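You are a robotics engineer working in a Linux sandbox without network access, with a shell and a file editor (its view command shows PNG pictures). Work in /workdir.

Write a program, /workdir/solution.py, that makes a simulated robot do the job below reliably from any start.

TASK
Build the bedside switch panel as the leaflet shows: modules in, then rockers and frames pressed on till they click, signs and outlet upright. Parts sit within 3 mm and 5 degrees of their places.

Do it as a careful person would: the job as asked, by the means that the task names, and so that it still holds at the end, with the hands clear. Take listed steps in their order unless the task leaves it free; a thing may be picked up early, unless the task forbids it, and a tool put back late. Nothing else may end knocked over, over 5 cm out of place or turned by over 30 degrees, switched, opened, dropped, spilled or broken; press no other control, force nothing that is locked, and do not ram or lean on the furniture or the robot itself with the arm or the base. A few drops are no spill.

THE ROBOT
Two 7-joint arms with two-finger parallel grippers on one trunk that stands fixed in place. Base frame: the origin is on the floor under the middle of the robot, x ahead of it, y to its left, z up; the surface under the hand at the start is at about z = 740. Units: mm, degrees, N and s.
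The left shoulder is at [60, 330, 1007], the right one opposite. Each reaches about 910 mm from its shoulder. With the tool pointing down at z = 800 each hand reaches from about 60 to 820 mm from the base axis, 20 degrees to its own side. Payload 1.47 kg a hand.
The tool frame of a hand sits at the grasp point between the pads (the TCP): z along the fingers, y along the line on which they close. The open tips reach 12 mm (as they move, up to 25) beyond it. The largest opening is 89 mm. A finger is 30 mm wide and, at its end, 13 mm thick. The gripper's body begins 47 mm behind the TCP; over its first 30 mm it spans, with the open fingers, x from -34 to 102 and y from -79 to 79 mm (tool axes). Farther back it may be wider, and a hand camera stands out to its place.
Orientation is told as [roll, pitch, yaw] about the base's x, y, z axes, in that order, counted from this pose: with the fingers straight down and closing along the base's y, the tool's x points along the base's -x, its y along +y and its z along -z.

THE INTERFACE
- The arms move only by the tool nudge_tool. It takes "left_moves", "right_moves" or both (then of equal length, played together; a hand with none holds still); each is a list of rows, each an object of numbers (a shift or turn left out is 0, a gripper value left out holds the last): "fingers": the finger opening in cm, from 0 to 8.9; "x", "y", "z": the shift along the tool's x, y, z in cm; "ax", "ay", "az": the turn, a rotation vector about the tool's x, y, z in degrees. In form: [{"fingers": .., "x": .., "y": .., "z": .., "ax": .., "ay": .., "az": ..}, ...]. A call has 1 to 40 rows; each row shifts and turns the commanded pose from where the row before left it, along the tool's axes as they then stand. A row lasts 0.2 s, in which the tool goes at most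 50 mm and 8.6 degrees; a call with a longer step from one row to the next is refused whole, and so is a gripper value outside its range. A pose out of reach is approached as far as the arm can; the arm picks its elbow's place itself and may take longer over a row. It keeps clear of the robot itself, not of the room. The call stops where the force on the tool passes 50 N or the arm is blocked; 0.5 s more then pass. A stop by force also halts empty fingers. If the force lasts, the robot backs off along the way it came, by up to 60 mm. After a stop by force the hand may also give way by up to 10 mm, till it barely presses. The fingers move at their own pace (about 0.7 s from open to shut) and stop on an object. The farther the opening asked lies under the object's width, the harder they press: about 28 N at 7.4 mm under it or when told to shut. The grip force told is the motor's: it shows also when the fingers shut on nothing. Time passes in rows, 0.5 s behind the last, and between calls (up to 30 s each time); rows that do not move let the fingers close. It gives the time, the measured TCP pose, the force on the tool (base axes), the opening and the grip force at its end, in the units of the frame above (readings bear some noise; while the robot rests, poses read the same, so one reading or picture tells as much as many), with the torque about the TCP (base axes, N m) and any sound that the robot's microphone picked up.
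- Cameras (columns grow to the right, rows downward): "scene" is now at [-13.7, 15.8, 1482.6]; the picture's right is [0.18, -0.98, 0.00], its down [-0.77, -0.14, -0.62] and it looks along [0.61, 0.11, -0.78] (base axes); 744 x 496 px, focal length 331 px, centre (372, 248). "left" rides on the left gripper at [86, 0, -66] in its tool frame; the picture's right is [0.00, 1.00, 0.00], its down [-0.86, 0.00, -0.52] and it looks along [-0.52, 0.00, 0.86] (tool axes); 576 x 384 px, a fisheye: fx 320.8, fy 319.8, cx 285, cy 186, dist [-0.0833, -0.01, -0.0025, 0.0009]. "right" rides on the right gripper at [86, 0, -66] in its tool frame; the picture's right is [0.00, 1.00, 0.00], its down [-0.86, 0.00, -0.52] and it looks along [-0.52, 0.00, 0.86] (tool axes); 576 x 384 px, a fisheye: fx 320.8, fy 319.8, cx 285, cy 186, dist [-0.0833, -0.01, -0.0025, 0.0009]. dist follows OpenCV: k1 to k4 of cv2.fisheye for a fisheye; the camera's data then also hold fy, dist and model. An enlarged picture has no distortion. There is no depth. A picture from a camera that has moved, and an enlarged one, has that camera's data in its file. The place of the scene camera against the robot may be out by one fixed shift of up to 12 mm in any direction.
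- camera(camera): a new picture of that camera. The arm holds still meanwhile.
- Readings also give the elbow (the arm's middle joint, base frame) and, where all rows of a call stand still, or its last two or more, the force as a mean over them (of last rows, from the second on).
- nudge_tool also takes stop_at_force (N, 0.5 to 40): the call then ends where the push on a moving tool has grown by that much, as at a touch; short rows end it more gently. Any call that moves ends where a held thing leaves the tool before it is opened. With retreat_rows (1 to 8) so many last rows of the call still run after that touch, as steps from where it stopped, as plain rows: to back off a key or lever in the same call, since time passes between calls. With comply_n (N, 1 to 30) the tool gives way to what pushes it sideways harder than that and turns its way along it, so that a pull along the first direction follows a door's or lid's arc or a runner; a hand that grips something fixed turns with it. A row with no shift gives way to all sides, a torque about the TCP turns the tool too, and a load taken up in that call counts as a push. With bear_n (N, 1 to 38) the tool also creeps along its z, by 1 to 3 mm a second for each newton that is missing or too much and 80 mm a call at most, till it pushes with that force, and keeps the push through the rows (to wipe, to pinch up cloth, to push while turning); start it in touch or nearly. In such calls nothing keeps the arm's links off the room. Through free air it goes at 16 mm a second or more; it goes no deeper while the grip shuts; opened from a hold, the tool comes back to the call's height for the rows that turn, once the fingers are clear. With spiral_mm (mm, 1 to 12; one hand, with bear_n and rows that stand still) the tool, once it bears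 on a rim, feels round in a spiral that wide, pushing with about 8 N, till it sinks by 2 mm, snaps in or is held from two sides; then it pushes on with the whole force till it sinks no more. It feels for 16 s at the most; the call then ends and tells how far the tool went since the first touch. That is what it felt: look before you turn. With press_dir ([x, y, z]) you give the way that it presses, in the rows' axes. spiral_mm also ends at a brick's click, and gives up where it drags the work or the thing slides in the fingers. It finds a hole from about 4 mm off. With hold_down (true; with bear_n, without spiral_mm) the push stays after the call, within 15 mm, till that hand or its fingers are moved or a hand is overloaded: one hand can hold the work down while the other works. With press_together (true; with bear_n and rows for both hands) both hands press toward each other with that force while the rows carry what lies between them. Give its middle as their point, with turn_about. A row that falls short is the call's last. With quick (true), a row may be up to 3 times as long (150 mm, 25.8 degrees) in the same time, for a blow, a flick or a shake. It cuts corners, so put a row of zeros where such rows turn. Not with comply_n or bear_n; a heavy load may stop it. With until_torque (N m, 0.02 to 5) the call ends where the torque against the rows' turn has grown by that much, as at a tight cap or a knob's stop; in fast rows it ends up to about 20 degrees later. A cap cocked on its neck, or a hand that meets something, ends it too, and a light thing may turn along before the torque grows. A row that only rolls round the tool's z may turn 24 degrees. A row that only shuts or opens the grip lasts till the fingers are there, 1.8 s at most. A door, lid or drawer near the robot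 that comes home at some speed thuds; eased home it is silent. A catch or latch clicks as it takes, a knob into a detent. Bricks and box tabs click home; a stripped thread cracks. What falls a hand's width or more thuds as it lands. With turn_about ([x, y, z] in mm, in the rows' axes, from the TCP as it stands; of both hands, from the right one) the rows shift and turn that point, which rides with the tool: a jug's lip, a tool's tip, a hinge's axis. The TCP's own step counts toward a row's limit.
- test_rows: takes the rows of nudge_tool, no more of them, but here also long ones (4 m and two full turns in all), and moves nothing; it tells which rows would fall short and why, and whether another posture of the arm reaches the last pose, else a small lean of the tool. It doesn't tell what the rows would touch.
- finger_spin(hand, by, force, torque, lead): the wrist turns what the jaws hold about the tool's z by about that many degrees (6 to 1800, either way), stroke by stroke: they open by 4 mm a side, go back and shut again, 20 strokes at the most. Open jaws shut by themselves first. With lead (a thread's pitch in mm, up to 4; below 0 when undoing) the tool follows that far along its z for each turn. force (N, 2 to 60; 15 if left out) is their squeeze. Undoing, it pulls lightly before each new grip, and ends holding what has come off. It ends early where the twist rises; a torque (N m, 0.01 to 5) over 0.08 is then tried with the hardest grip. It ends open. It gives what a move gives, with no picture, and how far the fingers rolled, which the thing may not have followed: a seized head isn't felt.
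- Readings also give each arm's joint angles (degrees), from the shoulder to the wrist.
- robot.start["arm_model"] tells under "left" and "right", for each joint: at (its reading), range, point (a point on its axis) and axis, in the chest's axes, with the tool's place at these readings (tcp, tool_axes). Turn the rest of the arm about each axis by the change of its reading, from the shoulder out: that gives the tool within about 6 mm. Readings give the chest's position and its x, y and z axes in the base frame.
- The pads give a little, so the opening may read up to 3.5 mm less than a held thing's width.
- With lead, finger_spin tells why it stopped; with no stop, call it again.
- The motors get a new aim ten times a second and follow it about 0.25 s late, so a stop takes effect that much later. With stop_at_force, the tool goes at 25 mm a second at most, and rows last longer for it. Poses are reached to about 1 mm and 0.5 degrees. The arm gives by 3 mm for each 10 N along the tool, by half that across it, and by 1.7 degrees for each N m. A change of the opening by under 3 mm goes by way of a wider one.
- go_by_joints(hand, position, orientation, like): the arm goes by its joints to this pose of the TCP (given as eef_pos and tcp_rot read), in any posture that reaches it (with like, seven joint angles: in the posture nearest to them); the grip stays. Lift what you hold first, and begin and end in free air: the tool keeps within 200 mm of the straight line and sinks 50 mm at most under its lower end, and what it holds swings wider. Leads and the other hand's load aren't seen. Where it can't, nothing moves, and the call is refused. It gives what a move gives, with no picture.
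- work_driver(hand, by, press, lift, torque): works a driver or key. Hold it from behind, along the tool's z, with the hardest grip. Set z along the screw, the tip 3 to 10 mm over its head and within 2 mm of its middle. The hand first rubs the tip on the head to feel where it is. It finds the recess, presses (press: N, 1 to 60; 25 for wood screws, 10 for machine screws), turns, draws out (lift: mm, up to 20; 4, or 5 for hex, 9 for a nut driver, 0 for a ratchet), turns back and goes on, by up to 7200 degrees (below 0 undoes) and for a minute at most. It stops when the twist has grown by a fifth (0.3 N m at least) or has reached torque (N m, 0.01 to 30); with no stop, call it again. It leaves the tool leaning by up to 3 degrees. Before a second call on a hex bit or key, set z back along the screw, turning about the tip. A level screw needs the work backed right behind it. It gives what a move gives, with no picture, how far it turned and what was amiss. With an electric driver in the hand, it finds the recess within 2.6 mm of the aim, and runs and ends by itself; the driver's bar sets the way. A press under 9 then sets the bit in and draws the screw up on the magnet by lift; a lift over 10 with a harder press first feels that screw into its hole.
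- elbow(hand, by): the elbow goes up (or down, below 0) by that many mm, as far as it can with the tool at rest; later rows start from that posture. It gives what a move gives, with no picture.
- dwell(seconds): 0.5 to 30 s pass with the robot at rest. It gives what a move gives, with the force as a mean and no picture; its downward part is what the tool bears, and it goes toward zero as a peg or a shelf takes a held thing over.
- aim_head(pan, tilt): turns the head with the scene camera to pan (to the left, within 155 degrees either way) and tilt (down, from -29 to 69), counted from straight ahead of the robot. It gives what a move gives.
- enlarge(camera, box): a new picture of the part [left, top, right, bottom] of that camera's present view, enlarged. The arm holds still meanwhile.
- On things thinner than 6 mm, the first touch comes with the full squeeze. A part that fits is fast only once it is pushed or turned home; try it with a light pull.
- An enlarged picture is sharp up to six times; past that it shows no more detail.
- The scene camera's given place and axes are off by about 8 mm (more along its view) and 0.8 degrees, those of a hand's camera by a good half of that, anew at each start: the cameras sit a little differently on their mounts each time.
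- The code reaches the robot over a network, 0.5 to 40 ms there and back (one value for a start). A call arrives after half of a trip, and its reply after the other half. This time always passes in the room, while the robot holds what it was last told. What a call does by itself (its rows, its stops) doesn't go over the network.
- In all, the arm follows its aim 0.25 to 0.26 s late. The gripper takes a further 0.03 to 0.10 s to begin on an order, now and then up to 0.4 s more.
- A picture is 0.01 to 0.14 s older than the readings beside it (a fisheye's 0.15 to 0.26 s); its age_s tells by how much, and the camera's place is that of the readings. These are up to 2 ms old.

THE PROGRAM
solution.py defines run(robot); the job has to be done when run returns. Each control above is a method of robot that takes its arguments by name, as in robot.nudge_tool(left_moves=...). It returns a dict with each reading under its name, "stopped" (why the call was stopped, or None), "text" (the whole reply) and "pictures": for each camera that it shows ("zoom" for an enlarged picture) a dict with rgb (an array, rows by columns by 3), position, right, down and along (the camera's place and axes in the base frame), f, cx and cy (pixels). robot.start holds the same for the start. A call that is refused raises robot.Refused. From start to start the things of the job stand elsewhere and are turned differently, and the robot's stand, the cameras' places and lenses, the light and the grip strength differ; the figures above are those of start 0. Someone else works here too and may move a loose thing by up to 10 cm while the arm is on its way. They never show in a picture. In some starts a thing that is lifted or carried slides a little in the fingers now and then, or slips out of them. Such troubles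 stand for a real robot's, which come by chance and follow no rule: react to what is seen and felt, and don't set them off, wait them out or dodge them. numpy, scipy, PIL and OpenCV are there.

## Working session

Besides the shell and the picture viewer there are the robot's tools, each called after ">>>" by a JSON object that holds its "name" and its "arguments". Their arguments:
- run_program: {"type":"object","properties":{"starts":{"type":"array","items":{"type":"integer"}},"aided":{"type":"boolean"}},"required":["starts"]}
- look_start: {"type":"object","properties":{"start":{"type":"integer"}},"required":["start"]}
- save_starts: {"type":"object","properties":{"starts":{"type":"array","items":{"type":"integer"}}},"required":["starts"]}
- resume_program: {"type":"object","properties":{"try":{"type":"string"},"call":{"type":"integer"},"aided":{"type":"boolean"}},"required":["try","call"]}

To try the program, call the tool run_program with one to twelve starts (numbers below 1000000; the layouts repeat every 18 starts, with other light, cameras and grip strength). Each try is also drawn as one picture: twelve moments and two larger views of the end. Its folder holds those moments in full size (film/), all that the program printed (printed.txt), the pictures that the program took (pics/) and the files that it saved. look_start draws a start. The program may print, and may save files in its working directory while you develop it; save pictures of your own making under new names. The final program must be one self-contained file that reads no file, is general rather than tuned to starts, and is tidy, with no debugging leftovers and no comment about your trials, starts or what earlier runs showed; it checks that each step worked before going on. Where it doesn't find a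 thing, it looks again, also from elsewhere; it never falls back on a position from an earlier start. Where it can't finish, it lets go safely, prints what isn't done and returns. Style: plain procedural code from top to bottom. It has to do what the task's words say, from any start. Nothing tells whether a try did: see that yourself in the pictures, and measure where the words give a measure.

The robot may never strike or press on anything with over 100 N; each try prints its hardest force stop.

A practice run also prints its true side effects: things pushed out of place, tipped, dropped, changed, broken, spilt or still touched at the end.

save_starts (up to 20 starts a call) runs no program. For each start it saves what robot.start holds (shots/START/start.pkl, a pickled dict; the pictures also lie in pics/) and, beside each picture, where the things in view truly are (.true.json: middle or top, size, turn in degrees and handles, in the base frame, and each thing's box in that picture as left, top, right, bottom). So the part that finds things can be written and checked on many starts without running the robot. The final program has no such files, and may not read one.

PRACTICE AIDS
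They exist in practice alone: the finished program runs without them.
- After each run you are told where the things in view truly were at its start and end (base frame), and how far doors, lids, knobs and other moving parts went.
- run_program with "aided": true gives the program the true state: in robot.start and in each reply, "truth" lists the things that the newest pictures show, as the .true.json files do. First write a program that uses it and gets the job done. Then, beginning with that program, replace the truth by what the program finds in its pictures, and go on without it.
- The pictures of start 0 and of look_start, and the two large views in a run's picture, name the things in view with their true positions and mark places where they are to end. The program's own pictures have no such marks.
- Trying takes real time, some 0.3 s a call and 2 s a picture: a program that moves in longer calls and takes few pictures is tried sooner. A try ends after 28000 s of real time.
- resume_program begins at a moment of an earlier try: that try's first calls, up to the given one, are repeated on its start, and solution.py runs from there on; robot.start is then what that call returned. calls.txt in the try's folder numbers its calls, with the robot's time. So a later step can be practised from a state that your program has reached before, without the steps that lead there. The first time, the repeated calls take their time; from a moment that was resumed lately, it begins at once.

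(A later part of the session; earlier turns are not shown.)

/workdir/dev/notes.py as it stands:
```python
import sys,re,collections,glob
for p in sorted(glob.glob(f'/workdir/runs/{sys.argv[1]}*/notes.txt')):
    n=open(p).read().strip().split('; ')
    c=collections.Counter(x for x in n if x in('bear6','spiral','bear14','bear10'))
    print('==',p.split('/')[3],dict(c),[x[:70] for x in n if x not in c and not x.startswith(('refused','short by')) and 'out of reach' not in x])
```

>>> {"name": "run_program", "arguments": {"starts": [54050,4000,4007,4013,4016,4020,4008,4010,4012,4001,4005,4004]}}

```text
start 54050: the program ran to its end; ended at 1420 s after 963 calls; force stops 0; side effects: none; picture: runs/036_start54050/film.png
truly, at the start (base frame, mm): wide switch module middle [507.0, 259.0, 767.0], turned -120.0 degrees; wide switch module middle [613.0, -152.0, 755.0], turned -4.0 degrees; wide switch module middle [602.0, 321.0, 757.0], turned 38.0 degrees; wide switch module middle [448.0, -48.0, 767.0], turned -90.0 degrees; narrow switch module middle [408.0, 332.0, 767.0], turned -147.0 degrees; narrow switch module middle [517.0, 92.0, 767.0], turned 160.0 degrees; narrow switch module middle [423.0, 49.0, 767.0], turned 165.0 degrees; outlet module middle [444.0, -152.0, 768.0], turned 160.0 degrees; wide rocker middle [528.0, -168.0, 754.0], turned 16.0 degrees; wide rocker middle [560.0, 194.0, 754.0], turned -64.0 degrees; wide rocker middle [432.0, -339.0, 754.0], turned 42.0 degrees; wide rocker middle [239.0, 175.0, 744.0], turned -174.0 degrees; narrow rocker middle [368.0, 435.0, 752.0], turned 69.0 degrees; narrow rocker middle [420.0, -240.0, 754.0], turned -176.0 degrees; narrow rocker middle [591.0, 59.0, 744.0], turned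 -179.0 degrees; cover frame middle [325.0, 325.0, 756.0], turned -90.0 degrees
truly, at the end (base frame, mm): wide switch module middle [330.0, 159.0, 773.0], turned -90.0 degrees; wide switch module middle [330.0, 70.0, 773.0], turned 90.0 degrees; wide switch module middle [330.0, 189.0, 773.0], turned -90.0 degrees; wide switch module middle [330.0, 100.0, 773.0], turned -90.0 degrees; narrow switch module middle [330.0, 16.0, 773.0], turned 90.0 degrees; narrow switch module middle [330.0, -4.0, 773.0], turned 90.0 degrees; narrow switch module middle [330.0, -24.0, 773.0], turned 90.0 degrees; outlet module middle [330.0, -94.0, 774.0], turned -90.0 degrees; wide rocker middle [330.0, 189.0, 790.0], turned -90.0 degrees; wide rocker middle [330.0, 159.0, 790.0], turned -90.0 degrees; wide rocker middle [330.0, 100.0, 790.0], turned -90.0 degrees; wide rocker middle [330.0, 70.0, 790.0], turned -90.0 degrees; narrow rocker middle [330.0, -4.0, 790.0], turned -90.0 degrees; narrow rocker middle [330.0, 16.0, 790.0], turned -90.0 degrees; narrow rocker middle [330.0, -24.0, 790.0], turned -90.0 degrees; cover frame middle [330.0, 85.0, 784.0], turned -90.0 degrees
Slipped out of the fingers: wide module
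The panel is built.
real 3467 cpu 433; refused left [283.4 140.8 858.9] y-40 u[ 44 -37 -82]; left h

start 4000: the program ran to its end; ended at 1313 s after 894 calls; force stops 0; side effects: none; picture: runs/036_start4000/film.png
truly, at the start (base frame, mm): wide switch module middle [432.0, -28.0, 767.0], turned 115.0 degrees; wide switch module middle [516.0, -319.0, 767.0], turned 107.0 degrees; wide switch module middle [521.0, 94.0, 767.0], turned 29.0 degrees; wide switch module middle [525.0, -140.0, 767.0], turned -5.0 degrees; narrow switch module middle [448.0, 117.0, 767.0], turned -90.0 degrees; narrow switch module middle [456.0, -162.0, 767.0], turned -2.0 degrees; narrow switch module middle [587.0, 251.0, 762.0], turned 55.0 degrees; outlet module middle [487.0, -246.0, 768.0], turned -108.0 degrees; wide rocker middle [286.0, -300.0, 754.0], turned 9.0 degrees; wide rocker middle [446.0, 53.0, 754.0], turned 73.0 degrees; wide rocker middle [589.0, -333.0, 750.0], turned -54.0 degrees; wide rocker middle [572.0, 18.0, 753.0], turned 33.0 degrees; narrow rocker middle [412.0, 202.0, 754.0], turned 103.0 degrees; narrow rocker middle [579.0, -419.0, 749.0], turned 180.0 degrees; narrow rocker middle [582.0, -186.0, 751.0], turned -117.0 degrees; cover frame middle [293.0, 246.0, 756.0], turned 42.0 degrees
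truly, at the end (base frame, mm): wide switch module middle [332.0, 58.0, 773.0], turned -90.0 degrees; wide switch module middle [333.0, -31.0, 773.0], turned -90.0 degrees; wide switch module middle [332.0, 89.0, 773.0], turned -90.0 degrees; wide switch module middle [332.0, -1.0, 773.0], turned -90.0 degrees; narrow switch module middle [333.0, -105.0, 773.0], turned -90.0 degrees; narrow switch module middle [333.0, -125.0, 773.0], turned -90.0 degrees; narrow switch module middle [332.0, -85.0, 773.0], turned -89.0 degrees; outlet module middle [333.0, -194.0, 774.0], turned -90.0 degrees; wide rocker middle [332.0, 89.0, 790.0], turned -90.0 degrees; wide rocker middle [332.0, 58.0, 790.0], turned -90.0 degrees; wide rocker middle [332.0, -1.0, 790.0], turned -90.0 degrees; wide rocker middle [333.0, -31.0, 790.0], turned -90.0 degrees; narrow rocker middle [332.0, -85.0, 790.0], turned -90.0 degrees; narrow rocker middle [333.0, -105.0, 790.0], turned -90.0 degrees; narrow rocker middle [333.0, -125.0, 790.0], turned -90.0 degrees; cover frame middle [332.0, -16.0, 784.0], turned -90.0 degrees
The panel is built.
real 3050 cpu 362; refused right [ 279.4 -159.   863.4] y38 u[ 45  35 -82]; rig

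start 4007: the program ran to its end; ended at 1538 s after 1026 calls; force stops 0; side effects: none; picture: runs/036_start4007/film.png
truly, at the start (base frame, mm): wide switch module middle [606.0, 134.0, 767.0], turned 157.0 degrees; wide switch module middle [758.0, 14.0, 755.0], turned -159.0 degrees; wide switch module middle [581.0, 348.0, 767.0], turned 99.0 degrees; wide switch module middle [663.0, 270.0, 767.0], turned 137.0 degrees; narrow switch module middle [648.0, 372.0, 767.0], turned -179.0 degrees; narrow switch module middle [583.0, 56.0, 767.0], turned 140.0 degrees; narrow switch module middle [738.0, 466.0, 762.0], turned 115.0 degrees; outlet module middle [594.0, -33.0, 768.0], turned 145.0 degrees; wide rocker middle [727.0, 78.0, 752.0], turned 18.0 degrees; wide rocker middle [589.0, 251.0, 754.0], turned 131.0 degrees; wide rocker middle [735.0, -186.0, 750.0], turned -85.0 degrees; wide rocker middle [708.0, 152.0, 754.0], turned -5.0 degrees; narrow rocker middle [731.0, 342.0, 749.0], turned -7.0 degrees; narrow rocker middle [713.0, -108.0, 754.0], turned 92.0 degrees; narrow rocker middle [675.0, 34.0, 754.0], turned 171.0 degrees; cover frame middle [500.0, 462.0, 756.0], turned -36.0 degrees
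truly, at the end (base frame, mm): wide switch module middle [473.0, 202.0, 773.0], turned 87.0 degrees; wide switch module middle [472.0, 172.0, 773.0], turned -93.0 degrees; wide switch module middle [476.0, 291.0, 773.0], turned 88.0 degrees; wide switch module middle [475.0, 261.0, 773.0], turned 88.0 degrees; narrow switch module middle [470.0, 118.0, 773.0], turned 88.0 degrees; narrow switch module middle [469.0, 98.0, 773.0], turned 88.0 degrees; narrow switch module middle [467.0, 78.0, 773.0], turned 88.0 degrees; outlet module middle [465.0, 10.0, 774.0], turned -92.0 degrees; wide rocker middle [476.0, 291.0, 790.0], turned -92.0 degrees; wide rocker middle [475.0, 261.0, 790.0], turned -92.0 degrees; wide rocker middle [473.0, 202.0, 790.0], turned -93.0 degrees; wide rocker middle [472.0, 172.0, 790.0], turned -92.0 degrees; narrow rocker middle [470.0, 118.0, 790.0], turned -93.0 degrees; narrow rocker middle [469.0, 98.0, 790.0], turned -93.0 degrees; narrow rocker middle [467.0, 78.0, 790.0], turned -93.0 degrees; cover frame middle [472.0, 187.0, 784.0], turned -93.0 degrees
The panel is built.
real 3488 cpu 413; PHANTOM red rocker [291. 306.   0.]; PHANTOM narrow module [

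start 4013: the program ran to its end; ended at 1824 s after 992 calls; force stops 0; side effects: none; picture: runs/036_start4013/film.png
truly, at the start (base frame, mm): wide switch module middle [688.0, 61.0, 762.0], turned 65.0 degrees; wide switch module middle [467.0, -248.0, 767.0], turned -32.0 degrees; wide switch module middle [531.0, 329.0, 767.0], turned -96.0 degrees; wide switch module middle [578.0, 78.0, 767.0], turned 5.0 degrees; narrow switch module middle [691.0, 346.0, 757.0], turned -169.0 degrees; narrow switch module middle [661.0, 160.0, 767.0], turned 152.0 degrees; narrow switch module middle [655.0, 508.0, 767.0], turned 131.0 degrees; outlet module middle [548.0, -93.0, 768.0], turned -90.0 degrees; wide rocker middle [651.0, -114.0, 754.0], turned 90.0 degrees; wide rocker middle [610.0, 290.0, 754.0], turned -70.0 degrees; wide rocker middle [628.0, -70.0, 754.0], turned -90.0 degrees; wide rocker middle [532.0, 252.0, 754.0], turned 118.0 degrees; narrow rocker middle [576.0, 167.0, 754.0], turned -53.0 degrees; narrow rocker middle [680.0, -204.0, 749.0], turned 0.0 degrees; narrow rocker middle [661.0, 10.0, 754.0], turned -80.0 degrees; cover frame middle [431.0, 489.0, 756.0], turned 91.0 degrees
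truly, at the end (base frame, mm): wide switch module middle [420.0, 264.0, 773.0], turned 90.0 degrees; wide switch module middle [421.0, 175.0, 773.0], turned 91.0 degrees; wide switch module middle [420.0, 294.0, 773.0], turned -89.0 degrees; wide switch module middle [421.0, 205.0, 773.0], turned 90.0 degrees; narrow switch module middle [421.0, 101.0, 773.0], turned 91.0 degrees; narrow switch module middle [422.0, 81.0, 773.0], turned 91.0 degrees; narrow switch module middle [421.0, 121.0, 773.0], turned 90.0 degrees; outlet module middle [423.0, 13.0, 774.0], turned -89.0 degrees; wide rocker middle [420.0, 294.0, 790.0], turned -90.0 degrees; wide rocker middle [420.0, 264.0, 790.0], turned -90.0 degrees; wide rocker middle [421.0, 205.0, 790.0], turned -89.0 degrees; wide rocker middle [421.0, 175.0, 790.0], turned -89.0 degrees; narrow rocker middle [421.0, 121.0, 790.0], turned -90.0 degrees; narrow rocker middle [421.0, 101.0, 790.0], turned -90.0 degrees; narrow rocker middle [422.0, 81.0, 790.0], turned -90.0 degrees; cover frame middle [419.0, 279.0, 784.0], turned 90.0 degrees
Slipped out of the fingers: outlet
The panel is built.
real 4217 cpu 797; refused left [371.6 218.5 871.7] y-20 u[ 54 -19 -82]; stock

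start 4016: the program ran to its end; ended at 1694 s after 889 calls; force stops 0; side effects: none; picture: runs/036_start4016/film.png
truly, at the start (base frame, mm): wide switch module middle [591.0, 131.0, 757.0], turned 173.0 degrees; wide switch module middle [430.0, -196.0, 767.0], turned 77.0 degrees; wide switch module middle [398.0, 239.0, 767.0], turned -103.0 degrees; wide switch module middle [561.0, -54.0, 767.0], turned 131.0 degrees; narrow switch module middle [344.0, 357.0, 753.0], turned -76.0 degrees; narrow switch module middle [476.0, -71.0, 767.0], turned -173.0 degrees; narrow switch module middle [418.0, 92.0, 767.0], turned 178.0 degrees; outlet module middle [590.0, -385.0, 764.0], turned 23.0 degrees; wide rocker middle [434.0, -144.0, 754.0], turned -80.0 degrees; wide rocker middle [477.0, 141.0, 754.0], turned -49.0 degrees; wide rocker middle [524.0, -161.0, 754.0], turned 73.0 degrees; wide rocker middle [495.0, 22.0, 754.0], turned 151.0 degrees; narrow rocker middle [561.0, 297.0, 754.0], turned -16.0 degrees; narrow rocker middle [514.0, -355.0, 754.0], turned 43.0 degrees; narrow rocker middle [447.0, -284.0, 754.0], turned 41.0 degrees; cover frame middle [284.0, 222.0, 756.0], turned 179.0 degrees
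truly, at the end (base frame, mm): wide switch module middle [330.0, 58.0, 773.0], turned -91.0 degrees; wide switch module middle [330.0, -31.0, 773.0], turned -90.0 degrees; wide switch module middle [331.0, 88.0, 773.0], turned -90.0 degrees; wide switch module middle [330.0, 0.0, 773.0], turned 90.0 degrees; narrow switch module middle [330.0, -85.0, 773.0], turned 89.0 degrees; narrow switch module middle [330.0, -125.0, 773.0], turned -91.0 degrees; narrow switch module middle [330.0, -104.0, 773.0], turned -90.0 degrees; outlet module middle [329.0, -194.0, 774.0], turned -90.0 degrees; wide rocker middle [432.0, -145.0, 754.0], turned -81.0 degrees; wide rocker middle [477.0, 141.0, 754.0], turned -49.0 degrees; wide rocker middle [330.0, 0.0, 790.0], turned -90.0 degrees; wide rocker middle [330.0, -31.0, 790.0], turned -90.0 degrees; narrow rocker middle [561.0, 297.0, 754.0], turned -16.0 degrees; narrow rocker middle [514.0, -355.0, 754.0], turned 43.0 degrees; narrow rocker middle [461.0, -277.0, 754.0], turned -82.0 degrees; cover frame middle [284.0, 222.0, 756.0], turned 179.0 degrees
Not done: red rocker, green rocker, yellow rocker, yellow rocker, purple rocker, frame, frame, frame, frame.
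real 3785 cpu 709; refused right [ 280.7 -157.8  865.3] y38 u[ 45  35 -82]; rig

start 4020: the program ran to its end; ended at 1382 s after 912 calls; force stops 0; side effects: none; picture: runs/036_start4020/film.png
truly, at the start (base frame, mm): wide switch module middle [519.0, 11.0, 767.0], turned 54.0 degrees; wide switch module middle [522.0, -182.0, 767.0], turned 110.0 degrees; wide switch module middle [548.0, 275.0, 767.0], turned -23.0 degrees; wide switch module middle [459.0, -182.0, 767.0], turned 6.0 degrees; narrow switch module middle [419.0, 75.0, 767.0], turned -12.0 degrees; narrow switch module middle [589.0, -123.0, 762.0], turned 94.0 degrees; narrow switch module middle [448.0, 7.0, 767.0], turned 176.0 degrees; outlet module middle [448.0, -293.0, 768.0], turned -90.0 degrees; wide rocker middle [518.0, -66.0, 754.0], turned 66.0 degrees; wide rocker middle [528.0, 80.0, 754.0], turned -90.0 degrees; wide rocker middle [594.0, -277.0, 744.0], turned 175.0 degrees; wide rocker middle [591.0, 42.0, 744.0], turned -178.0 degrees; narrow rocker middle [619.0, 206.0, 744.0], turned -31.0 degrees; narrow rocker middle [563.0, -388.0, 754.0], turned 126.0 degrees; narrow rocker middle [586.0, -32.0, 744.0], turned -16.0 degrees; cover frame middle [285.0, 219.0, 756.0], turned -18.0 degrees
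truly, at the end (base frame, mm): wide switch module middle [331.0, 58.0, 773.0], turned 90.0 degrees; wide switch module middle [331.0, 0.0, 773.0], turned 90.0 degrees; wide switch module middle [331.0, 89.0, 773.0], turned -90.0 degrees; wide switch module middle [331.0, -30.0, 773.0], turned 90.0 degrees; narrow switch module middle [331.0, -84.0, 773.0], turned 90.0 degrees; narrow switch module middle [331.0, -124.0, 773.0], turned 90.0 degrees; narrow switch module middle [331.0, -104.0, 773.0], turned -90.0 degrees; outlet module middle [331.0, -193.0, 774.0], turned -90.0 degrees; wide rocker middle [331.0, 89.0, 790.0], turned -90.0 degrees; wide rocker middle [331.0, 58.0, 790.0], turned -90.0 degrees; wide rocker middle [331.0, 0.0, 790.0], turned -90.0 degrees; wide rocker middle [331.0, -30.0, 790.0], turned -90.0 degrees; narrow rocker middle [331.0, -84.0, 790.0], turned -90.0 degrees; narrow rocker middle [331.0, -104.0, 790.0], turned -90.0 degrees; narrow rocker middle [331.0, -124.0, 790.0], turned -90.0 degrees; cover frame middle [331.0, -15.0, 784.0], turned -90.0 degrees
The panel is built.
real 3309 cpu 418; refused right [ 280.5 -157.   869.7] y38 u[ 45  35 -82]; rig

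start 4008: the program ran to its end; ended at 1204 s after 849 calls; force stops 0; side effects: none; picture: runs/036_start4008/film.png
truly, at the start (base frame, mm): wide switch module middle [634.0, -9.0, 767.0], turned 22.0 degrees; wide switch module middle [657.0, -231.0, 767.0], turned 19.0 degrees; wide switch module middle [759.0, 313.0, 767.0], turned 115.0 degrees; wide switch module middle [700.0, -98.0, 767.0], turned -14.0 degrees; narrow switch module middle [504.0, 230.0, 767.0], turned 130.0 degrees; narrow switch module middle [435.0, 171.0, 757.0], turned -178.0 degrees; narrow switch module middle [628.0, -109.0, 767.0], turned -50.0 degrees; outlet module middle [783.0, -294.0, 765.0], turned -3.0 degrees; wide rocker middle [776.0, -85.0, 752.0], turned -79.0 degrees; wide rocker middle [754.0, 140.0, 754.0], turned 96.0 degrees; wide rocker middle [734.0, -411.0, 751.0], turned -15.0 degrees; wide rocker middle [634.0, 70.0, 754.0], turned -156.0 degrees; narrow rocker middle [768.0, 253.0, 754.0], turned -109.0 degrees; narrow rocker middle [430.0, -214.0, 744.0], turned 179.0 degrees; narrow rocker middle [703.0, 230.0, 754.0], turned 130.0 degrees; cover frame middle [488.0, 340.0, 756.0], turned -67.0 degrees
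truly, at the end (base frame, mm): wide switch module middle [530.0, 19.0, 773.0], turned 91.0 degrees; wide switch module middle [530.0, 49.0, 773.0], turned 90.0 degrees; wide switch module middle [530.0, 138.0, 773.0], turned 90.0 degrees; wide switch module middle [531.0, 108.0, 773.0], turned 90.0 degrees; narrow switch module middle [530.0, -35.0, 773.0], turned 90.0 degrees; narrow switch module middle [531.0, -55.0, 773.0], turned 90.0 degrees; narrow switch module middle [531.0, -75.0, 773.0], turned -90.0 degrees; outlet module middle [530.0, -143.0, 774.0], turned -90.0 degrees; wide rocker middle [530.0, 138.0, 790.0], turned -89.0 degrees; wide rocker middle [531.0, 108.0, 790.0], turned -90.0 degrees; wide rocker middle [530.0, 49.0, 790.0], turned -90.0 degrees; wide rocker middle [530.0, 19.0, 790.0], turned -90.0 degrees; narrow rocker middle [530.0, -35.0, 790.0], turned -90.0 degrees; narrow rocker middle [531.0, -55.0, 790.0], turned -90.0 degrees; narrow rocker middle [531.0, -75.0, 790.0], turned -91.0 degrees; cover frame middle [530.0, 123.0, 784.0], turned -89.0 degrees
The panel is built.
real 2649 cpu 297; PHANTOM purple rocker [-525.  260.    0.]; PHANTOM wide modu

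start 4010: the program ran to its end; ended at 1542 s after 991 calls; force stops 0; side effects: none; picture: runs/036_start4010/film.png
truly, at the start (base frame, mm): wide switch module middle [507.0, 259.0, 767.0], turned -120.0 degrees; wide switch module middle [613.0, -152.0, 755.0], turned -4.0 degrees; wide switch module middle [602.0, 321.0, 757.0], turned 38.0 degrees; wide switch module middle [448.0, -48.0, 767.0], turned -90.0 degrees; narrow switch module middle [408.0, 332.0, 767.0], turned -147.0 degrees; narrow switch module middle [517.0, 92.0, 767.0], turned 160.0 degrees; narrow switch module middle [423.0, 49.0, 767.0], turned 165.0 degrees; outlet module middle [444.0, -152.0, 768.0], turned 160.0 degrees; wide rocker middle [528.0, -168.0, 754.0], turned 16.0 degrees; wide rocker middle [560.0, 194.0, 754.0], turned -64.0 degrees; wide rocker middle [432.0, -339.0, 754.0], turned 42.0 degrees; wide rocker middle [239.0, 175.0, 744.0], turned -174.0 degrees; narrow rocker middle [368.0, 435.0, 752.0], turned 69.0 degrees; narrow rocker middle [420.0, -240.0, 754.0], turned -176.0 degrees; narrow rocker middle [591.0, 59.0, 744.0], turned -179.0 degrees; cover frame middle [325.0, 325.0, 756.0], turned -90.0 degrees
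truly, at the end (base frame, mm): wide switch module middle [329.0, 159.0, 773.0], turned -90.0 degrees; wide switch module middle [330.0, 70.0, 773.0], turned 90.0 degrees; wide switch module middle [329.0, 189.0, 773.0], turned 90.0 degrees; wide switch module middle [330.0, 100.0, 773.0], turned -90.0 degrees; narrow switch module middle [330.0, 16.0, 773.0], turned 90.0 degrees; narrow switch module middle [330.0, -4.0, 773.0], turned 89.0 degrees; narrow switch module middle [330.0, -24.0, 773.0], turned 90.0 degrees; outlet module middle [330.0, -94.0, 774.0], turned -90.0 degrees; wide rocker middle [329.0, 189.0, 790.0], turned -90.0 degrees; wide rocker middle [329.0, 159.0, 790.0], turned -90.0 degrees; wide rocker middle [330.0, 100.0, 790.0], turned -90.0 degrees; wide rocker middle [330.0, 70.0, 790.0], turned -90.0 degrees; narrow rocker middle [330.0, 16.0, 790.0], turned -90.0 degrees; narrow rocker middle [330.0, -4.0, 790.0], turned -90.0 degrees; narrow rocker middle [330.0, -24.0, 790.0], turned -90.0 degrees; cover frame middle [330.0, 85.0, 784.0], turned -90.0 degrees
Slipped out of the fingers: wide module
The panel is built.
real 3551 cpu 482; refused left [281.9 140.3 861.4] y-41 u[ 44 -37 -82]; left h

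start 4012: the program ran to its end; ended at 1055 s after 714 calls; force stops 0; side effects: none; picture: runs/036_start4012/film.png
truly, at the start (base frame, mm): wide switch module middle [639.0, 18.0, 757.0], turned -13.0 degrees; wide switch module middle [463.0, -306.0, 767.0], turned -143.0 degrees; wide switch module middle [383.0, 374.0, 767.0], turned -2.0 degrees; wide switch module middle [498.0, -98.0, 767.0], turned -90.0 degrees; narrow switch module middle [580.0, 141.0, 767.0], turned -84.0 degrees; narrow switch module middle [488.0, -20.0, 767.0], turned -31.0 degrees; narrow switch module middle [295.0, -114.0, 757.0], turned 178.0 degrees; outlet module middle [358.0, -387.0, 768.0], turned -106.0 degrees; wide rocker middle [484.0, -230.0, 754.0], turned 76.0 degrees; wide rocker middle [661.0, 266.0, 744.0], turned -115.0 degrees; wide rocker middle [571.0, -242.0, 754.0], turned 6.0 degrees; wide rocker middle [578.0, 60.0, 754.0], turned -90.0 degrees; narrow rocker middle [568.0, -53.0, 754.0], turned 64.0 degrees; narrow rocker middle [484.0, -379.0, 754.0], turned -123.0 degrees; narrow rocker middle [506.0, 104.0, 754.0], turned 167.0 degrees; cover frame middle [345.0, 267.0, 756.0], turned -168.0 degrees
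truly, at the end (base frame, mm): wide switch module middle [381.0, 109.0, 773.0], turned -90.0 degrees; wide switch module middle [380.0, 19.0, 773.0], turned -90.0 degrees; wide switch module middle [381.0, 139.0, 773.0], turned -90.0 degrees; wide switch module middle [381.0, 49.0, 773.0], turned -90.0 degrees; narrow switch module middle [381.0, -35.0, 773.0], turned -90.0 degrees; narrow switch module middle [380.0, -75.0, 773.0], turned 90.0 degrees; narrow switch module middle [380.0, -55.0, 773.0], turned -90.0 degrees; outlet module middle [380.0, -143.0, 774.0], turned -90.0 degrees; wide rocker middle [381.0, 139.0, 790.0], turned -90.0 degrees; wide rocker middle [381.0, 109.0, 790.0], turned -90.0 degrees; wide rocker middle [381.0, 49.0, 790.0], turned -90.0 degrees; wide rocker middle [380.0, 19.0, 790.0], turned -90.0 degrees; narrow rocker middle [380.0, -55.0, 790.0], turned -90.0 degrees; narrow rocker middle [381.0, -35.0, 790.0], turned -90.0 degrees; narrow rocker middle [380.0, -75.0, 790.0], turned -90.0 degrees; cover frame middle [380.0, 34.0, 784.0], turned 90.0 degrees
The panel is built.
real 2587 cpu 298; PHANTOM yellow rocker [-346.  182.    0.]; PHANTOM narrow mo

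start 4001: the program ran to its end; ended at 1142 s after 747 calls; force stops 0; side effects: none; picture: runs/036_start4001/film.png
truly, at the start (base frame, mm): wide switch module middle [448.0, 132.0, 767.0], turned -90.0 degrees; wide switch module middle [563.0, -276.0, 767.0], turned 11.0 degrees; wide switch module middle [566.0, 271.0, 767.0], turned -165.0 degrees; wide switch module middle [454.0, 196.0, 767.0], turned 38.0 degrees; narrow switch module middle [482.0, 287.0, 767.0], turned -170.0 degrees; narrow switch module middle [545.0, 175.0, 767.0], turned -120.0 degrees; narrow switch module middle [237.0, 111.0, 757.0], turned 16.0 degrees; outlet module middle [455.0, -102.0, 768.0], turned 113.0 degrees; wide rocker middle [558.0, -25.0, 754.0], turned -146.0 degrees; wide rocker middle [568.0, 35.0, 754.0], turned 83.0 degrees; wide rocker middle [577.0, -97.0, 752.0], turned 124.0 degrees; wide rocker middle [605.0, 144.0, 744.0], turned -6.0 degrees; narrow rocker middle [565.0, 400.0, 754.0], turned -56.0 degrees; narrow rocker middle [638.0, -177.0, 744.0], turned 142.0 degrees; narrow rocker middle [534.0, -203.0, 754.0], turned -80.0 degrees; cover frame middle [325.0, 436.0, 756.0], turned -75.0 degrees
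truly, at the end (base frame, mm): wide switch module middle [330.0, 209.0, 773.0], turned -90.0 degrees; wide switch module middle [330.0, 150.0, 773.0], turned 90.0 degrees; wide switch module middle [330.0, 120.0, 773.0], turned 90.0 degrees; wide switch module middle [330.0, 239.0, 773.0], turned 90.0 degrees; narrow switch module middle [330.0, 66.0, 773.0], turned 90.0 degrees; narrow switch module middle [330.0, 46.0, 773.0], turned 90.0 degrees; narrow switch module middle [330.0, 26.0, 773.0], turned 91.0 degrees; outlet module middle [330.0, -44.0, 774.0], turned -90.0 degrees; wide rocker middle [330.0, 239.0, 790.0], turned -90.0 degrees; wide rocker middle [330.0, 209.0, 790.0], turned -90.0 degrees; wide rocker middle [330.0, 150.0, 790.0], turned -90.0 degrees; wide rocker middle [330.0, 120.0, 790.0], turned -90.0 degrees; narrow rocker middle [330.0, 46.0, 790.0], turned -90.0 degrees; narrow rocker middle [330.0, 66.0, 790.0], turned -90.0 degrees; narrow rocker middle [330.0, 26.0, 790.0], turned -90.0 degrees; cover frame middle [330.0, 224.0, 784.0], turned -90.0 degrees
The panel is built.
real 2716 cpu 363; refused left [271.6 181.2 858.2] y-35 u[ 47 -33 -82]; left h

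start 4005: the program ran to its end; ended at 1141 s after 804 calls; force stops 0; side effects: none; picture: runs/036_start4005/film.png
truly, at the start (base frame, mm): wide switch module middle [502.0, -84.0, 767.0], turned -157.0 degrees; wide switch module middle [614.0, -12.0, 767.0], turned -147.0 degrees; wide switch module middle [433.0, 435.0, 767.0], turned -115.0 degrees; wide switch module middle [498.0, 52.0, 767.0], turned -90.0 degrees; narrow switch module middle [660.0, 444.0, 749.0], turned -27.0 degrees; narrow switch module middle [536.0, 123.0, 767.0], turned -64.0 degrees; narrow switch module middle [658.0, 351.0, 749.0], turned 176.0 degrees; outlet module middle [394.0, -244.0, 768.0], turned -40.0 degrees; wide rocker middle [612.0, 82.0, 754.0], turned 130.0 degrees; wide rocker middle [616.0, 286.0, 754.0], turned 19.0 degrees; wide rocker middle [568.0, -92.0, 754.0], turned 39.0 degrees; wide rocker middle [525.0, 201.0, 754.0], turned -112.0 degrees; narrow rocker middle [543.0, 393.0, 754.0], turned -71.0 degrees; narrow rocker middle [635.0, -139.0, 744.0], turned -177.0 degrees; narrow rocker middle [607.0, 154.0, 754.0], turned -40.0 degrees; cover frame middle [339.0, 461.0, 756.0], turned 82.0 degrees
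truly, at the end (base frame, mm): wide switch module middle [379.0, 199.0, 773.0], turned -90.0 degrees; wide switch module middle [379.0, 258.0, 773.0], turned -91.0 degrees; wide switch module middle [379.0, 288.0, 773.0], turned -90.0 degrees; wide switch module middle [379.0, 169.0, 773.0], turned -91.0 degrees; narrow switch module middle [379.0, 115.0, 773.0], turned -90.0 degrees; narrow switch module middle [379.0, 75.0, 773.0], turned -90.0 degrees; narrow switch module middle [379.0, 95.0, 773.0], turned 90.0 degrees; outlet module middle [380.0, 7.0, 774.0], turned -90.0 degrees; wide rocker middle [379.0, 288.0, 790.0], turned -90.0 degrees; wide rocker middle [379.0, 258.0, 790.0], turned -90.0 degrees; wide rocker middle [379.0, 199.0, 790.0], turned -90.0 degrees; wide rocker middle [379.0, 169.0, 790.0], turned -90.0 degrees; narrow rocker middle [379.0, 115.0, 790.0], turned -90.0 degrees; narrow rocker middle [379.0, 95.0, 790.0], turned -90.0 degrees; narrow rocker middle [379.0, 75.0, 790.0], turned -90.0 degrees; cover frame middle [379.0, 184.0, 784.0], turned 89.0 degrees
Slipped out of the fingers: blue rocker
The panel is built.
real 2668 cpu 295; refused left [317.7 226.9 872.4] y-22 u[ 53 -21 -82]; left h

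start 4004: the program ran to its end; ended at 1050 s after 710 calls; force stops 0; side effects: none; picture: runs/036_start4004/film.png
truly, at the start (base frame, mm): wide switch module middle [448.0, 132.0, 767.0], turned -90.0 degrees; wide switch module middle [448.0, -65.0, 767.0], turned -90.0 degrees; wide switch module middle [464.0, 241.0, 767.0], turned -148.0 degrees; wide switch module middle [509.0, 37.0, 767.0], turned -83.0 degrees; narrow switch module middle [551.0, 358.0, 767.0], turned 29.0 degrees; narrow switch module middle [534.0, -23.0, 767.0], turned -143.0 degrees; narrow switch module middle [594.0, 17.0, 757.0], turned 5.0 degrees; outlet module middle [377.0, -296.0, 768.0], turned -126.0 degrees; wide rocker middle [449.0, -122.0, 754.0], turned 165.0 degrees; wide rocker middle [449.0, 60.0, 754.0], turned -176.0 degrees; wide rocker middle [521.0, -306.0, 752.0], turned 59.0 degrees; wide rocker middle [568.0, 165.0, 754.0], turned 41.0 degrees; narrow rocker middle [488.0, 314.0, 754.0], turned -106.0 degrees; narrow rocker middle [604.0, -180.0, 744.0], turned 60.0 degrees; narrow rocker middle [528.0, 90.0, 754.0], turned -90.0 degrees; cover frame middle [320.0, 400.0, 756.0], turned -54.0 degrees
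truly, at the end (base frame, mm): wide switch module middle [330.0, 239.0, 773.0], turned -90.0 degrees; wide switch module middle [330.0, 150.0, 773.0], turned -90.0 degrees; wide switch module middle [330.0, 120.0, 773.0], turned 90.0 degrees; wide switch module middle [330.0, 209.0, 773.0], turned -90.0 degrees; narrow switch module middle [330.0, 66.0, 773.0], turned -90.0 degrees; narrow switch module middle [330.0, 26.0, 773.0], turned -90.0 degrees; narrow switch module middle [330.0, 46.0, 773.0], turned 90.0 degrees; outlet module middle [330.0, -44.0, 774.0], turned -90.0 degrees; wide rocker middle [330.0, 239.0, 790.0], turned -90.0 degrees; wide rocker middle [330.0, 209.0, 790.0], turned -90.0 degrees; wide rocker middle [330.0, 150.0, 790.0], turned -90.0 degrees; wide rocker middle [330.0, 120.0, 790.0], turned -90.0 degrees; narrow rocker middle [330.0, 66.0, 790.0], turned -90.0 degrees; narrow rocker middle [330.0, 46.0, 790.0], turned -90.0 degrees; narrow rocker middle [330.0, 26.0, 790.0], turned -90.0 degrees; cover frame middle [330.0, 135.0, 784.0], turned -90.0 degrees
The panel is built.
real 2565 cpu 324; refused left [276.9 183.6 871.7] y-34 u[ 48 -32 -82]; left h
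```

```bash
cd /workdir; ls; ls runs | tail -15; python3 dev/notes.py 036 | tail -150
```

```text
__pycache__
dev
pics
runs
shots
solution.py
src
start0
035_start54069
035_start54088
035_start54107
036_start4000
036_start4001
036_start4004
036_start4005
036_start4007
036_start4008
036_start4010
036_start4012
036_start4013
036_start4016
036_start4020
036_start54050
== 036_start4000 {'bear6': 4, 'spiral': 1} ['PHANTOM orange rocker [-481. -124.    0.]', 'PHANTOM wide module [340. 271.   0.]', 'PHANTOM yellow rocker [-207.  218.    0.]', 'doubt wide module v 26', 'doubt wide module v 27', 'doubt wide module v 28', 'gone wide module v 28', 'stock v 29 missing []', 'doubt orange rocker v 73', 'doubt orange rocker v 74', 'doubt orange rocker v 75', 'gone orange rocker v 75', 'stock v 76 missing []', 'doubt yellow rocker v 87', 'doubt yellow rocker v 89', 'gone yellow rocker v 89', 'stock v 90 missing []']
== 036_start4001 {'bear6': 2, 'spiral': 1} ['PHANTOM blue rocker [ 397. -126.    0.]', 'PHANTOM wide module [ 358. -184.    0.]', 'PHANTOM yellow rocker [-419.   73.    0.]', 'travel failed left [ 209.9 -267.9  856.7] y-180 u[   0    0 -100]', 'doubt wide module v 18', 'travel failed left [ 229.6 -267.8  884.5] y-4 u[   0    0 -100]', 'doubt wide module v 19', 'gone wide module v 19', 'stock v 24 missing []', 'doubt blue rocker v 58', 'doubt blue rocker v 59', 'gone blue rocker v 59', 'stock v 60 missing []', 'take failed blue rocker', 'doubt yellow rocker v 76', 'doubt yellow rocker v 77', 'doubt yellow rocker v 78', 'gone yellow rocker v 78', 'stock v 79 missing []', 'press_on frame 1', 'press_on frame 1']
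== 036_start4004 {'bear6': 1} ['PHANTOM green rocker [ -10. -189.    0.]', 'PHANTOM wide module [-421.  318.    0.]', 'PHANTOM blue rocker [369.  36.   0.]', 'doubt wide module v 10', 'doubt wide module v 11', 'gone wide module v 11', 'stock v 25 missing []', 'held v 32 [ 0.2  0.1 -5.2] r[-0.1  0.  -0.3]', 'doubt green rocker v 55', 'doubt green rocker v 56', 'gone green rocker v 56', 'stock v 57 missing []', 'doubt blue rocker v 62']
== 036_start4005 {'bear6': 1, 'spiral': 1} ["stock v 9 missing ['yellow rocker']", 'stock v 10 missing []', 'PHANTOM blue rocker [335. 303.   0.]', 'PHANTOM wide module [-427.   76.    0.]', 'PHANTOM blue rocker [-388.  245.    0.]', 'doubt wide module v 11', 'doubt wide module v 12', 'gone wide module v 12', 'stock v 29 missing []', 'doubt blue rocker v 65', 'doubt blue rocker v 66', 'gone blue rocker v 66', 'stock v 67 missing []', 'stopped (left hand): the held thing left the tool', 'travel failed left [379.9 200.5 810.4] y-90 u[   0    0 -100]', 'DROP blue rocker [502.6  22.3 845.1] y-14 u[   0   -1 -100]', 'press_on frame 1']
== 036_start4007 {'bear6': 6, 'spiral': 5, 'bear14': 3} ['PHANTOM red rocker [291. 306.   0.]', 'PHANTOM narrow module [ 368. -103.    0.]', 'PHANTOM yellow rocker [-376.  314.    0.]', 'take failed narrow module', 'doubt narrow module v 51', 'doubt narrow module v 52', 'gone narrow module v 52', 'stock v 53 missing []', 'doubt red rocker v 60', 'travel failed left [866.2 -44.3 883.7] y-93 u[  1  26 -97]', 'doubt red rocker v 61', 'gone red rocker v 61', 'stock v 62 missing []', 'doubt yellow rocker v 84', 'travel failed left [850.7 492.8 895.3] y82 u[   0    0 -100]', 'doubt yellow rocker v 85', 'travel failed left [835.7 526.7 881.7] y-58 u[ 14 -22 -97]', 'doubt yellow rocker v 86', 'gone yellow rocker v 86', 'stock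 v 87 missing []', 'press failed frame', 'held v 111 [ 2.1 -0.7  0.3] r[  0.3 -11.8   0.1]', 'press failed frame', 'press failed frame', 'press_on frame 1']
== 036_start4008 {'bear6': 5, 'spiral': 3, 'bear14': 1, 'bear10': 1} ['PHANTOM purple rocker [-525.  260.    0.]', 'PHANTOM wide module [344. 284.   0.]', 'PHANTOM red rocker [-509. -164.    0.]', 'no plan wide module [ 881.6 -345.6  754.5] y-35 u[ 82 -57   0] 0.4s', 'doubt wide module v 24', 'travel failed right [ 895.6 -355.3  884.5] y68 u[   0    0 -100]', 'doubt wide module v 25', 'gone wide module v 25', 'stock v 26 missing []', 'doubt red rocker v 54', 'doubt red rocker v 55', 'gone red rocker v 55', 'stock v 56 missing []', 'doubt purple rocker v 81', 'travel failed left [872.6 513.9 879.8] y83 u[   0    0 -100]', 'doubt purple rocker v 82', 'gone purple rocker v 82', 'stock v 83 missing []', 'press_on frame 1', 'stopped in row 3 (right hand): it sank and bears again, or is held fro', 'press_on frame 1', 'press_on yellow rocker 1', 'press_on purple rocker 0', 'press_on yellow rocker 1']
== 036_start4010 {'bear6': 2, 'spiral': 1} ['PHANTOM blue rocker [-416.  262.    0.]', 'PHANTOM wide module [ 358. -183.    0.]', 'PHANTOM yellow rocker [335. 294.   0.]', 'travel failed left [329.6  99.7 803.2] y90 u[   0    0 -100]', 'DROP wide module [447.  -48.2 863.6] y90 u[   0    0 -100]', 'doubt wide module v 27', 'doubt wide module v 28', 'doubt wide module v 29', 'gone wide module v 29', 'stock v 30 missing []', 'kind narrow module is wide module', 'not sitting outlet v 45', 'found seated True', 'held v 65 [-0.3  0.4 -5. ] r[-0.5 -0.4 -0. ]', 'doubt blue rocker v 73', 'doubt blue rocker v 74', 'gone blue rocker v 74', 'stock v 75 missing []', 'take failed yellow rocker', 'doubt yellow rocker v 91', 'gone yellow rocker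 v 93', 'stock v 97 missing []', 'gone purple rocker v 112', 'stock v 113 missing []', 'press_on frame 1', 'press_on frame 1']
== 036_start4012 {'bear6': 4, 'spiral': 2} ['PHANTOM yellow rocker [-346.  182.    0.]', 'PHANTOM narrow module [313. 235.   0.]', 'PHANTOM purple rocker [-442.  136.    0.]', 'doubt narrow module v 41', 'doubt narrow module v 42', 'doubt narrow module v 43', 'gone narrow module v 43', 'stock v 44 missing []', 'doubt yellow rocker v 72', 'doubt yellow rocker v 73', 'gone yellow rocker v 73', 'stock v 74 missing []', 'doubt purple rocker v 78', 'doubt purple rocker v 80', 'gone purple rocker v 80', 'stock v 81 missing []', 'press_on frame 1', 'press_on frame 1']
== 036_start4013 {'bear6': 2, 'spiral': 2} ["stock v 9 missing ['wide module', 'wide module', 'narrow module']", "stock v 10 missing ['wide module', 'narrow module']", "stock v 11 missing ['wide module', 'narrow module']", "stock v 12 missing ['wide module']", 'stock v 13 missing []', 'PHANTOM yellow rocker [-346.  247.    0.]', 'PHANTOM wide module [ -29. -178.    0.]', 'PHANTOM yellow rocker [-307. -144.    0.]', 'take failed wide module', 'take failed wide module', 'take failed wide module', 'take failed wide module', 'take failed wide module', 'take failed wide module', 'take failed wide module', 'take failed wide module', 'take failed wide module', 'take failed wide module', 'doubt wide module v 43', 'doubt wide module v 44', 'gone wide module v 44', "stock v 45 missing ['wide module']", "stock v 46 missing ['wide module']", "stock v 47 missing ['wide module']", "stock v 48 missing ['wide module']", "stock v 49 missing ['wide module']", 'stock v 50 missing []', 'doubt narrow module v 53', 'doubt narrow module v 54', 'gone narrow module v 54', "stock v 55 missing ['wide module']", "stock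 v 56 missing ['wide module']", "stock v 57 missing ['wide module']", "stock v 58 missing ['wide module']", 'stock v 59 missing []', 'travel failed left [427.9   7.7 802.8] y91 u[   0    0 -100]', 'DROP outlet [548.9 -92.7 863. ] y90 u[   0    0 -100]', 'doubt yellow rocker v 107', 'doubt yellow rocker v 108', 'gone yellow rocker v 109', 'stock v 110 missing []']
== 036_start4016 {'bear6': 4} ['PHANTOM red rocker [-512.  166.    0.]', 'PHANTOM narrow module [371. 240.   0.]', 'PHANTOM yellow rocker [-447. -168.    0.]', 'take failed wide module', 'take failed wide module', 'take failed wide module', 'take failed wide module', 'doubt wide module v 30', 'doubt wide module v 31', 'doubt narrow module v 53', 'doubt narrow module v 54', 'doubt narrow module v 55', 'gone narrow module v 55', 'stock v 56 missing []', 'doubt red rocker v 63', 'doubt red rocker v 65', 'gone red rocker v 65', 'stock v 66 missing []', 'no plan red rocker [ 433.2 -143.8  749.9] y-81 u[  0   0 100] 4.8s', 'make room red rocker', 'no plan red rocker [ 433.2 -143.8  749.9] y-81 u[  0   0 100] 4.0s', 'take failed red rocker', 'no plan red rocker [ 431.4 -144.9  750. ] y-81 u[  0   0 100] 4.6s', 'make room red rocker', 'no plan red rocker [ 431.4 -144.9  750. ] y-81 u[  0   0 100] 4.6s', 'no plan red rocker [ 431.3 -145.   750.1] y-81 u[  0   0 100] 5.4s', 'make room red rocker', 'no plan red rocker [ 431.3 -145.   750.1] y-81 u[  0   0 100] 5.0s', 'no plan red rocker [ 431.1 -145.   750. ] y-81 u[  0   0 100] 5.2s', 'make room red rocker', 'no plan red rocker [ 431.1 -145.   750. ] y-81 u[  0   0 100] 4.8s', 'no plan red rocker [ 431.1 -145.   750. ] y-81 u[  0   0 100] 4.2s', 'make room red rocker', 'no plan red rocker [ 431.1 -145.   750. ] y-81 u[  0   0 100] 5.5s', 'no plan red rocker [ 431.2 -145.2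  750. ] y-81 u[  0   0 100] 4.9s', 'make room red rocker', 'no plan red rocker [ 431.2 -145.2  750. ] y-81 u[  0   0 100] 5.1s', 'no plan red rocker [ 431.  -145.3  750. ] y-81 u[  0   0 100] 5.3s', 'make room red rocker', 'no plan red rocker [ 431.  -145.3  750. ] y-81 u[  0   0 100] 5.7s', 'no plan red rocker [ 431.2 -145.   750.1] y-81 u[  0   0 100] 3.2s', 'make room red rocker', 'no plan red rocker [ 431.2 -145.   750.1] y-81 u[  0   0 100] 6.0s', 'no plan red rocker [ 431.4 -145.3  750. ] y-81 u[  0   0 100] 5.4s', 'make room red rocker', 'no plan red rocker [ 431.4 -145.3  750. ] y-81 u[  0   0 100] 4.8s', 'no plan red rocker [ 431.2 -145.2  750. ] y-81 u[  0   0 100] 6.2s', 'make room red rocker', 'no plan red rocker [ 431.2 -145.2  750. ] y-81 u[  0   0 100] 8.5s', 'no plan red rocker [ 431.3 -145.1  750.1] y-81 u[  0   0 100] 5.9s', 'make room red rocker', 'no plan red rocker [ 431.3 -145.1  750.1] y-81 u[  0   0 100] 4.8s', 'no plan red rocker [ 431.2 -145.   750. ] y-81 u[  0   0 100] 6.9s', 'make room red rocker', 'no plan red rocker [ 431.2 -145.   750. ] y-81 u[  0   0 100] 5.5s', 'no plan red rocker [ 430.9 -145.2  750.1] y-81 u[  0   0 100] 6.3s', 'make room red rocker', 'no plan red rocker [ 430.9 -145.2  750.1] y-81 u[  0   0 100] 6.5s', 'no plan red rocker [ 431.  -145.1  750. ] y-81 u[  0   0 100] 5.8s', 'make room red rocker', 'no plan red rocker [ 431.  -145.1  750. ] y-81 u[  0   0 100] 7.1s', 'no plan red rocker [ 431.1 -145.2  750. ] y-81 u[  0   0 100] 8.7s', 'make room red rocker', 'no plan red rocker [ 431.1 -145.2  750. ] y-81 u[  0   0 100] 7.1s', 'no plan red rocker [ 430.9 -145.2  750.1] y-81 u[  0   0 100] 6.4s', 'make room red rocker', 'no plan red rocker [ 430.9 -145.2  750.1] y-81 u[  0   0 100] 5.7s', 'no plan red rocker [ 431.2 -145.1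  750. ] y-81 u[  0   0 100] 5.6s', 'make room red rocker', 'no plan red rocker [ 431.2 -145.1  750. ] y-81 u[  0   0 100] 5.7s', 'no plan red rocker [ 431.2 -145.2  750. ] y-81 u[  0   0 100] 7.2s', 'make room red rocker']
== 036_start4020 {'bear6': 3, 'spiral': 2, 'bear14': 1, 'bear10': 2} ['PHANTOM yellow rocker [ 190. -171.    0.]', 'PHANTOM wide module [288. 276.   0.]', 'PHANTOM orange rocker [-399.   26.    0.]', 'doubt wide module v 22', 'doubt wide module v 23', 'gone wide module v 23', 'stock v 24 missing []', 'held v 39 [-0.5 -1.  -5.1] r[ 0.3  2.2 -0.1]', 'line_up refused narrow module', 'line_up refused narrow module', 'line_up refused narrow module', 'doubt orange rocker v 73', 'doubt orange rocker v 74', 'doubt orange rocker v 75', 'gone orange rocker v 75', 'stock v 76 missing []', 'doubt yellow rocker v 87', 'doubt yellow rocker v 88', 'stereo 2 v 88 [ 348.9 -379.5  773. ] y5 u[ 16 -61 -78] q0.14 a0.16 4.2', 'doubt yellow rocker v 89', 'stereo 3 v 89 [ 299.6 -359.4  762.4] y-80 u[ 11 -99  -1] q0.24 a0.36 6', 'gone yellow rocker v 89', 'stock v 90 missing []', 'held v 96 [2.2 0.1 0.1] r[-0.  -8.3 -0. ]', 'heard: pop', 'press_on yellow rocker 0', 'press_on yellow rocker 1', 'stopped in row 14 (right hand): TOUCH', 'press_on yellow rocker 0', 'press_on purple rocker 1']
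== 036_start54050 {'bear6': 3, 'spiral': 1} ['PHANTOM yellow rocker [339. 306.   0.]', 'PHANTOM wide module [ 260. -162.    0.]', 'PHANTOM red rocker [-403.   96.    0.]', 'stopped (left hand): the held thing left the tool', 'travel failed left [330.  188.3 803.3] y90 u[   0    0 -100]', 'DROP wide module [471.3 255.4 864.8] y67 u[   0    0 -100]', 'travel failed left [ 232.4 -228.8  863.7] y-155 u[   0    0 -100]', 'doubt wide module v 27', 'doubt wide module v 28', 'stereo 2 v 28 [ 332.2 -185.   771. ] y90 u[  7  40 -91] q0.22 a0.33 4.', 'gone wide module v 28', 'stock v 29 missing []', 'kind wide module is narrow module', 'kind narrow module is wide module', 'held v 42 [ 0.9 -0.  -5.4] r[ 0.  -3.8  0.2]', 'doubt red rocker v 62', 'doubt red rocker v 63', 'gone red rocker v 63', 'stock v 64 missing []', 'doubt yellow rocker v 82', 'doubt yellow rocker v 83', 'gone yellow rocker v 83', 'stock v 89 missing []', 'press_on frame 1']
```

```bash
cd /workdir; wc src/*; cut -c1-200 runs/036_start4016/notes.txt | head -150; cat runs/036_start4016/printed.txt | tail -20
```

```text
  122   546  4034 src/01_head.py
  114   862  6436 src/02_models.py
  160  1029  8172 src/03_vision.py
  399  2889 21445 src/04_find.py
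  144   784  6090 src/05_arms.py
  285  1791 13843 src/06_look.py
  292  2135 16292 src/07_plan.py
  355  2108 15925 src/08_handle.py
  165   933  7521 src/09_job.py
 2036 13077 99758 total
refused right [ 280.7 -157.8  865.3] y38 u[ 45  35 -82]; right hand out of reach, approached as far as the arm can: row 5 (row 5: the arm would mee; PHANTOM red rocker [-512.  166.    0.]; PHANTOM nar
Not done: red rocker, green rocker, yellow rocker, yellow rocker, purple rocker, frame, frame, frame, frame.
real 3785 cpu 709; refused right [ 280.7 -157.8  865.3] y38 u[ 45  35 -82]; rig
```

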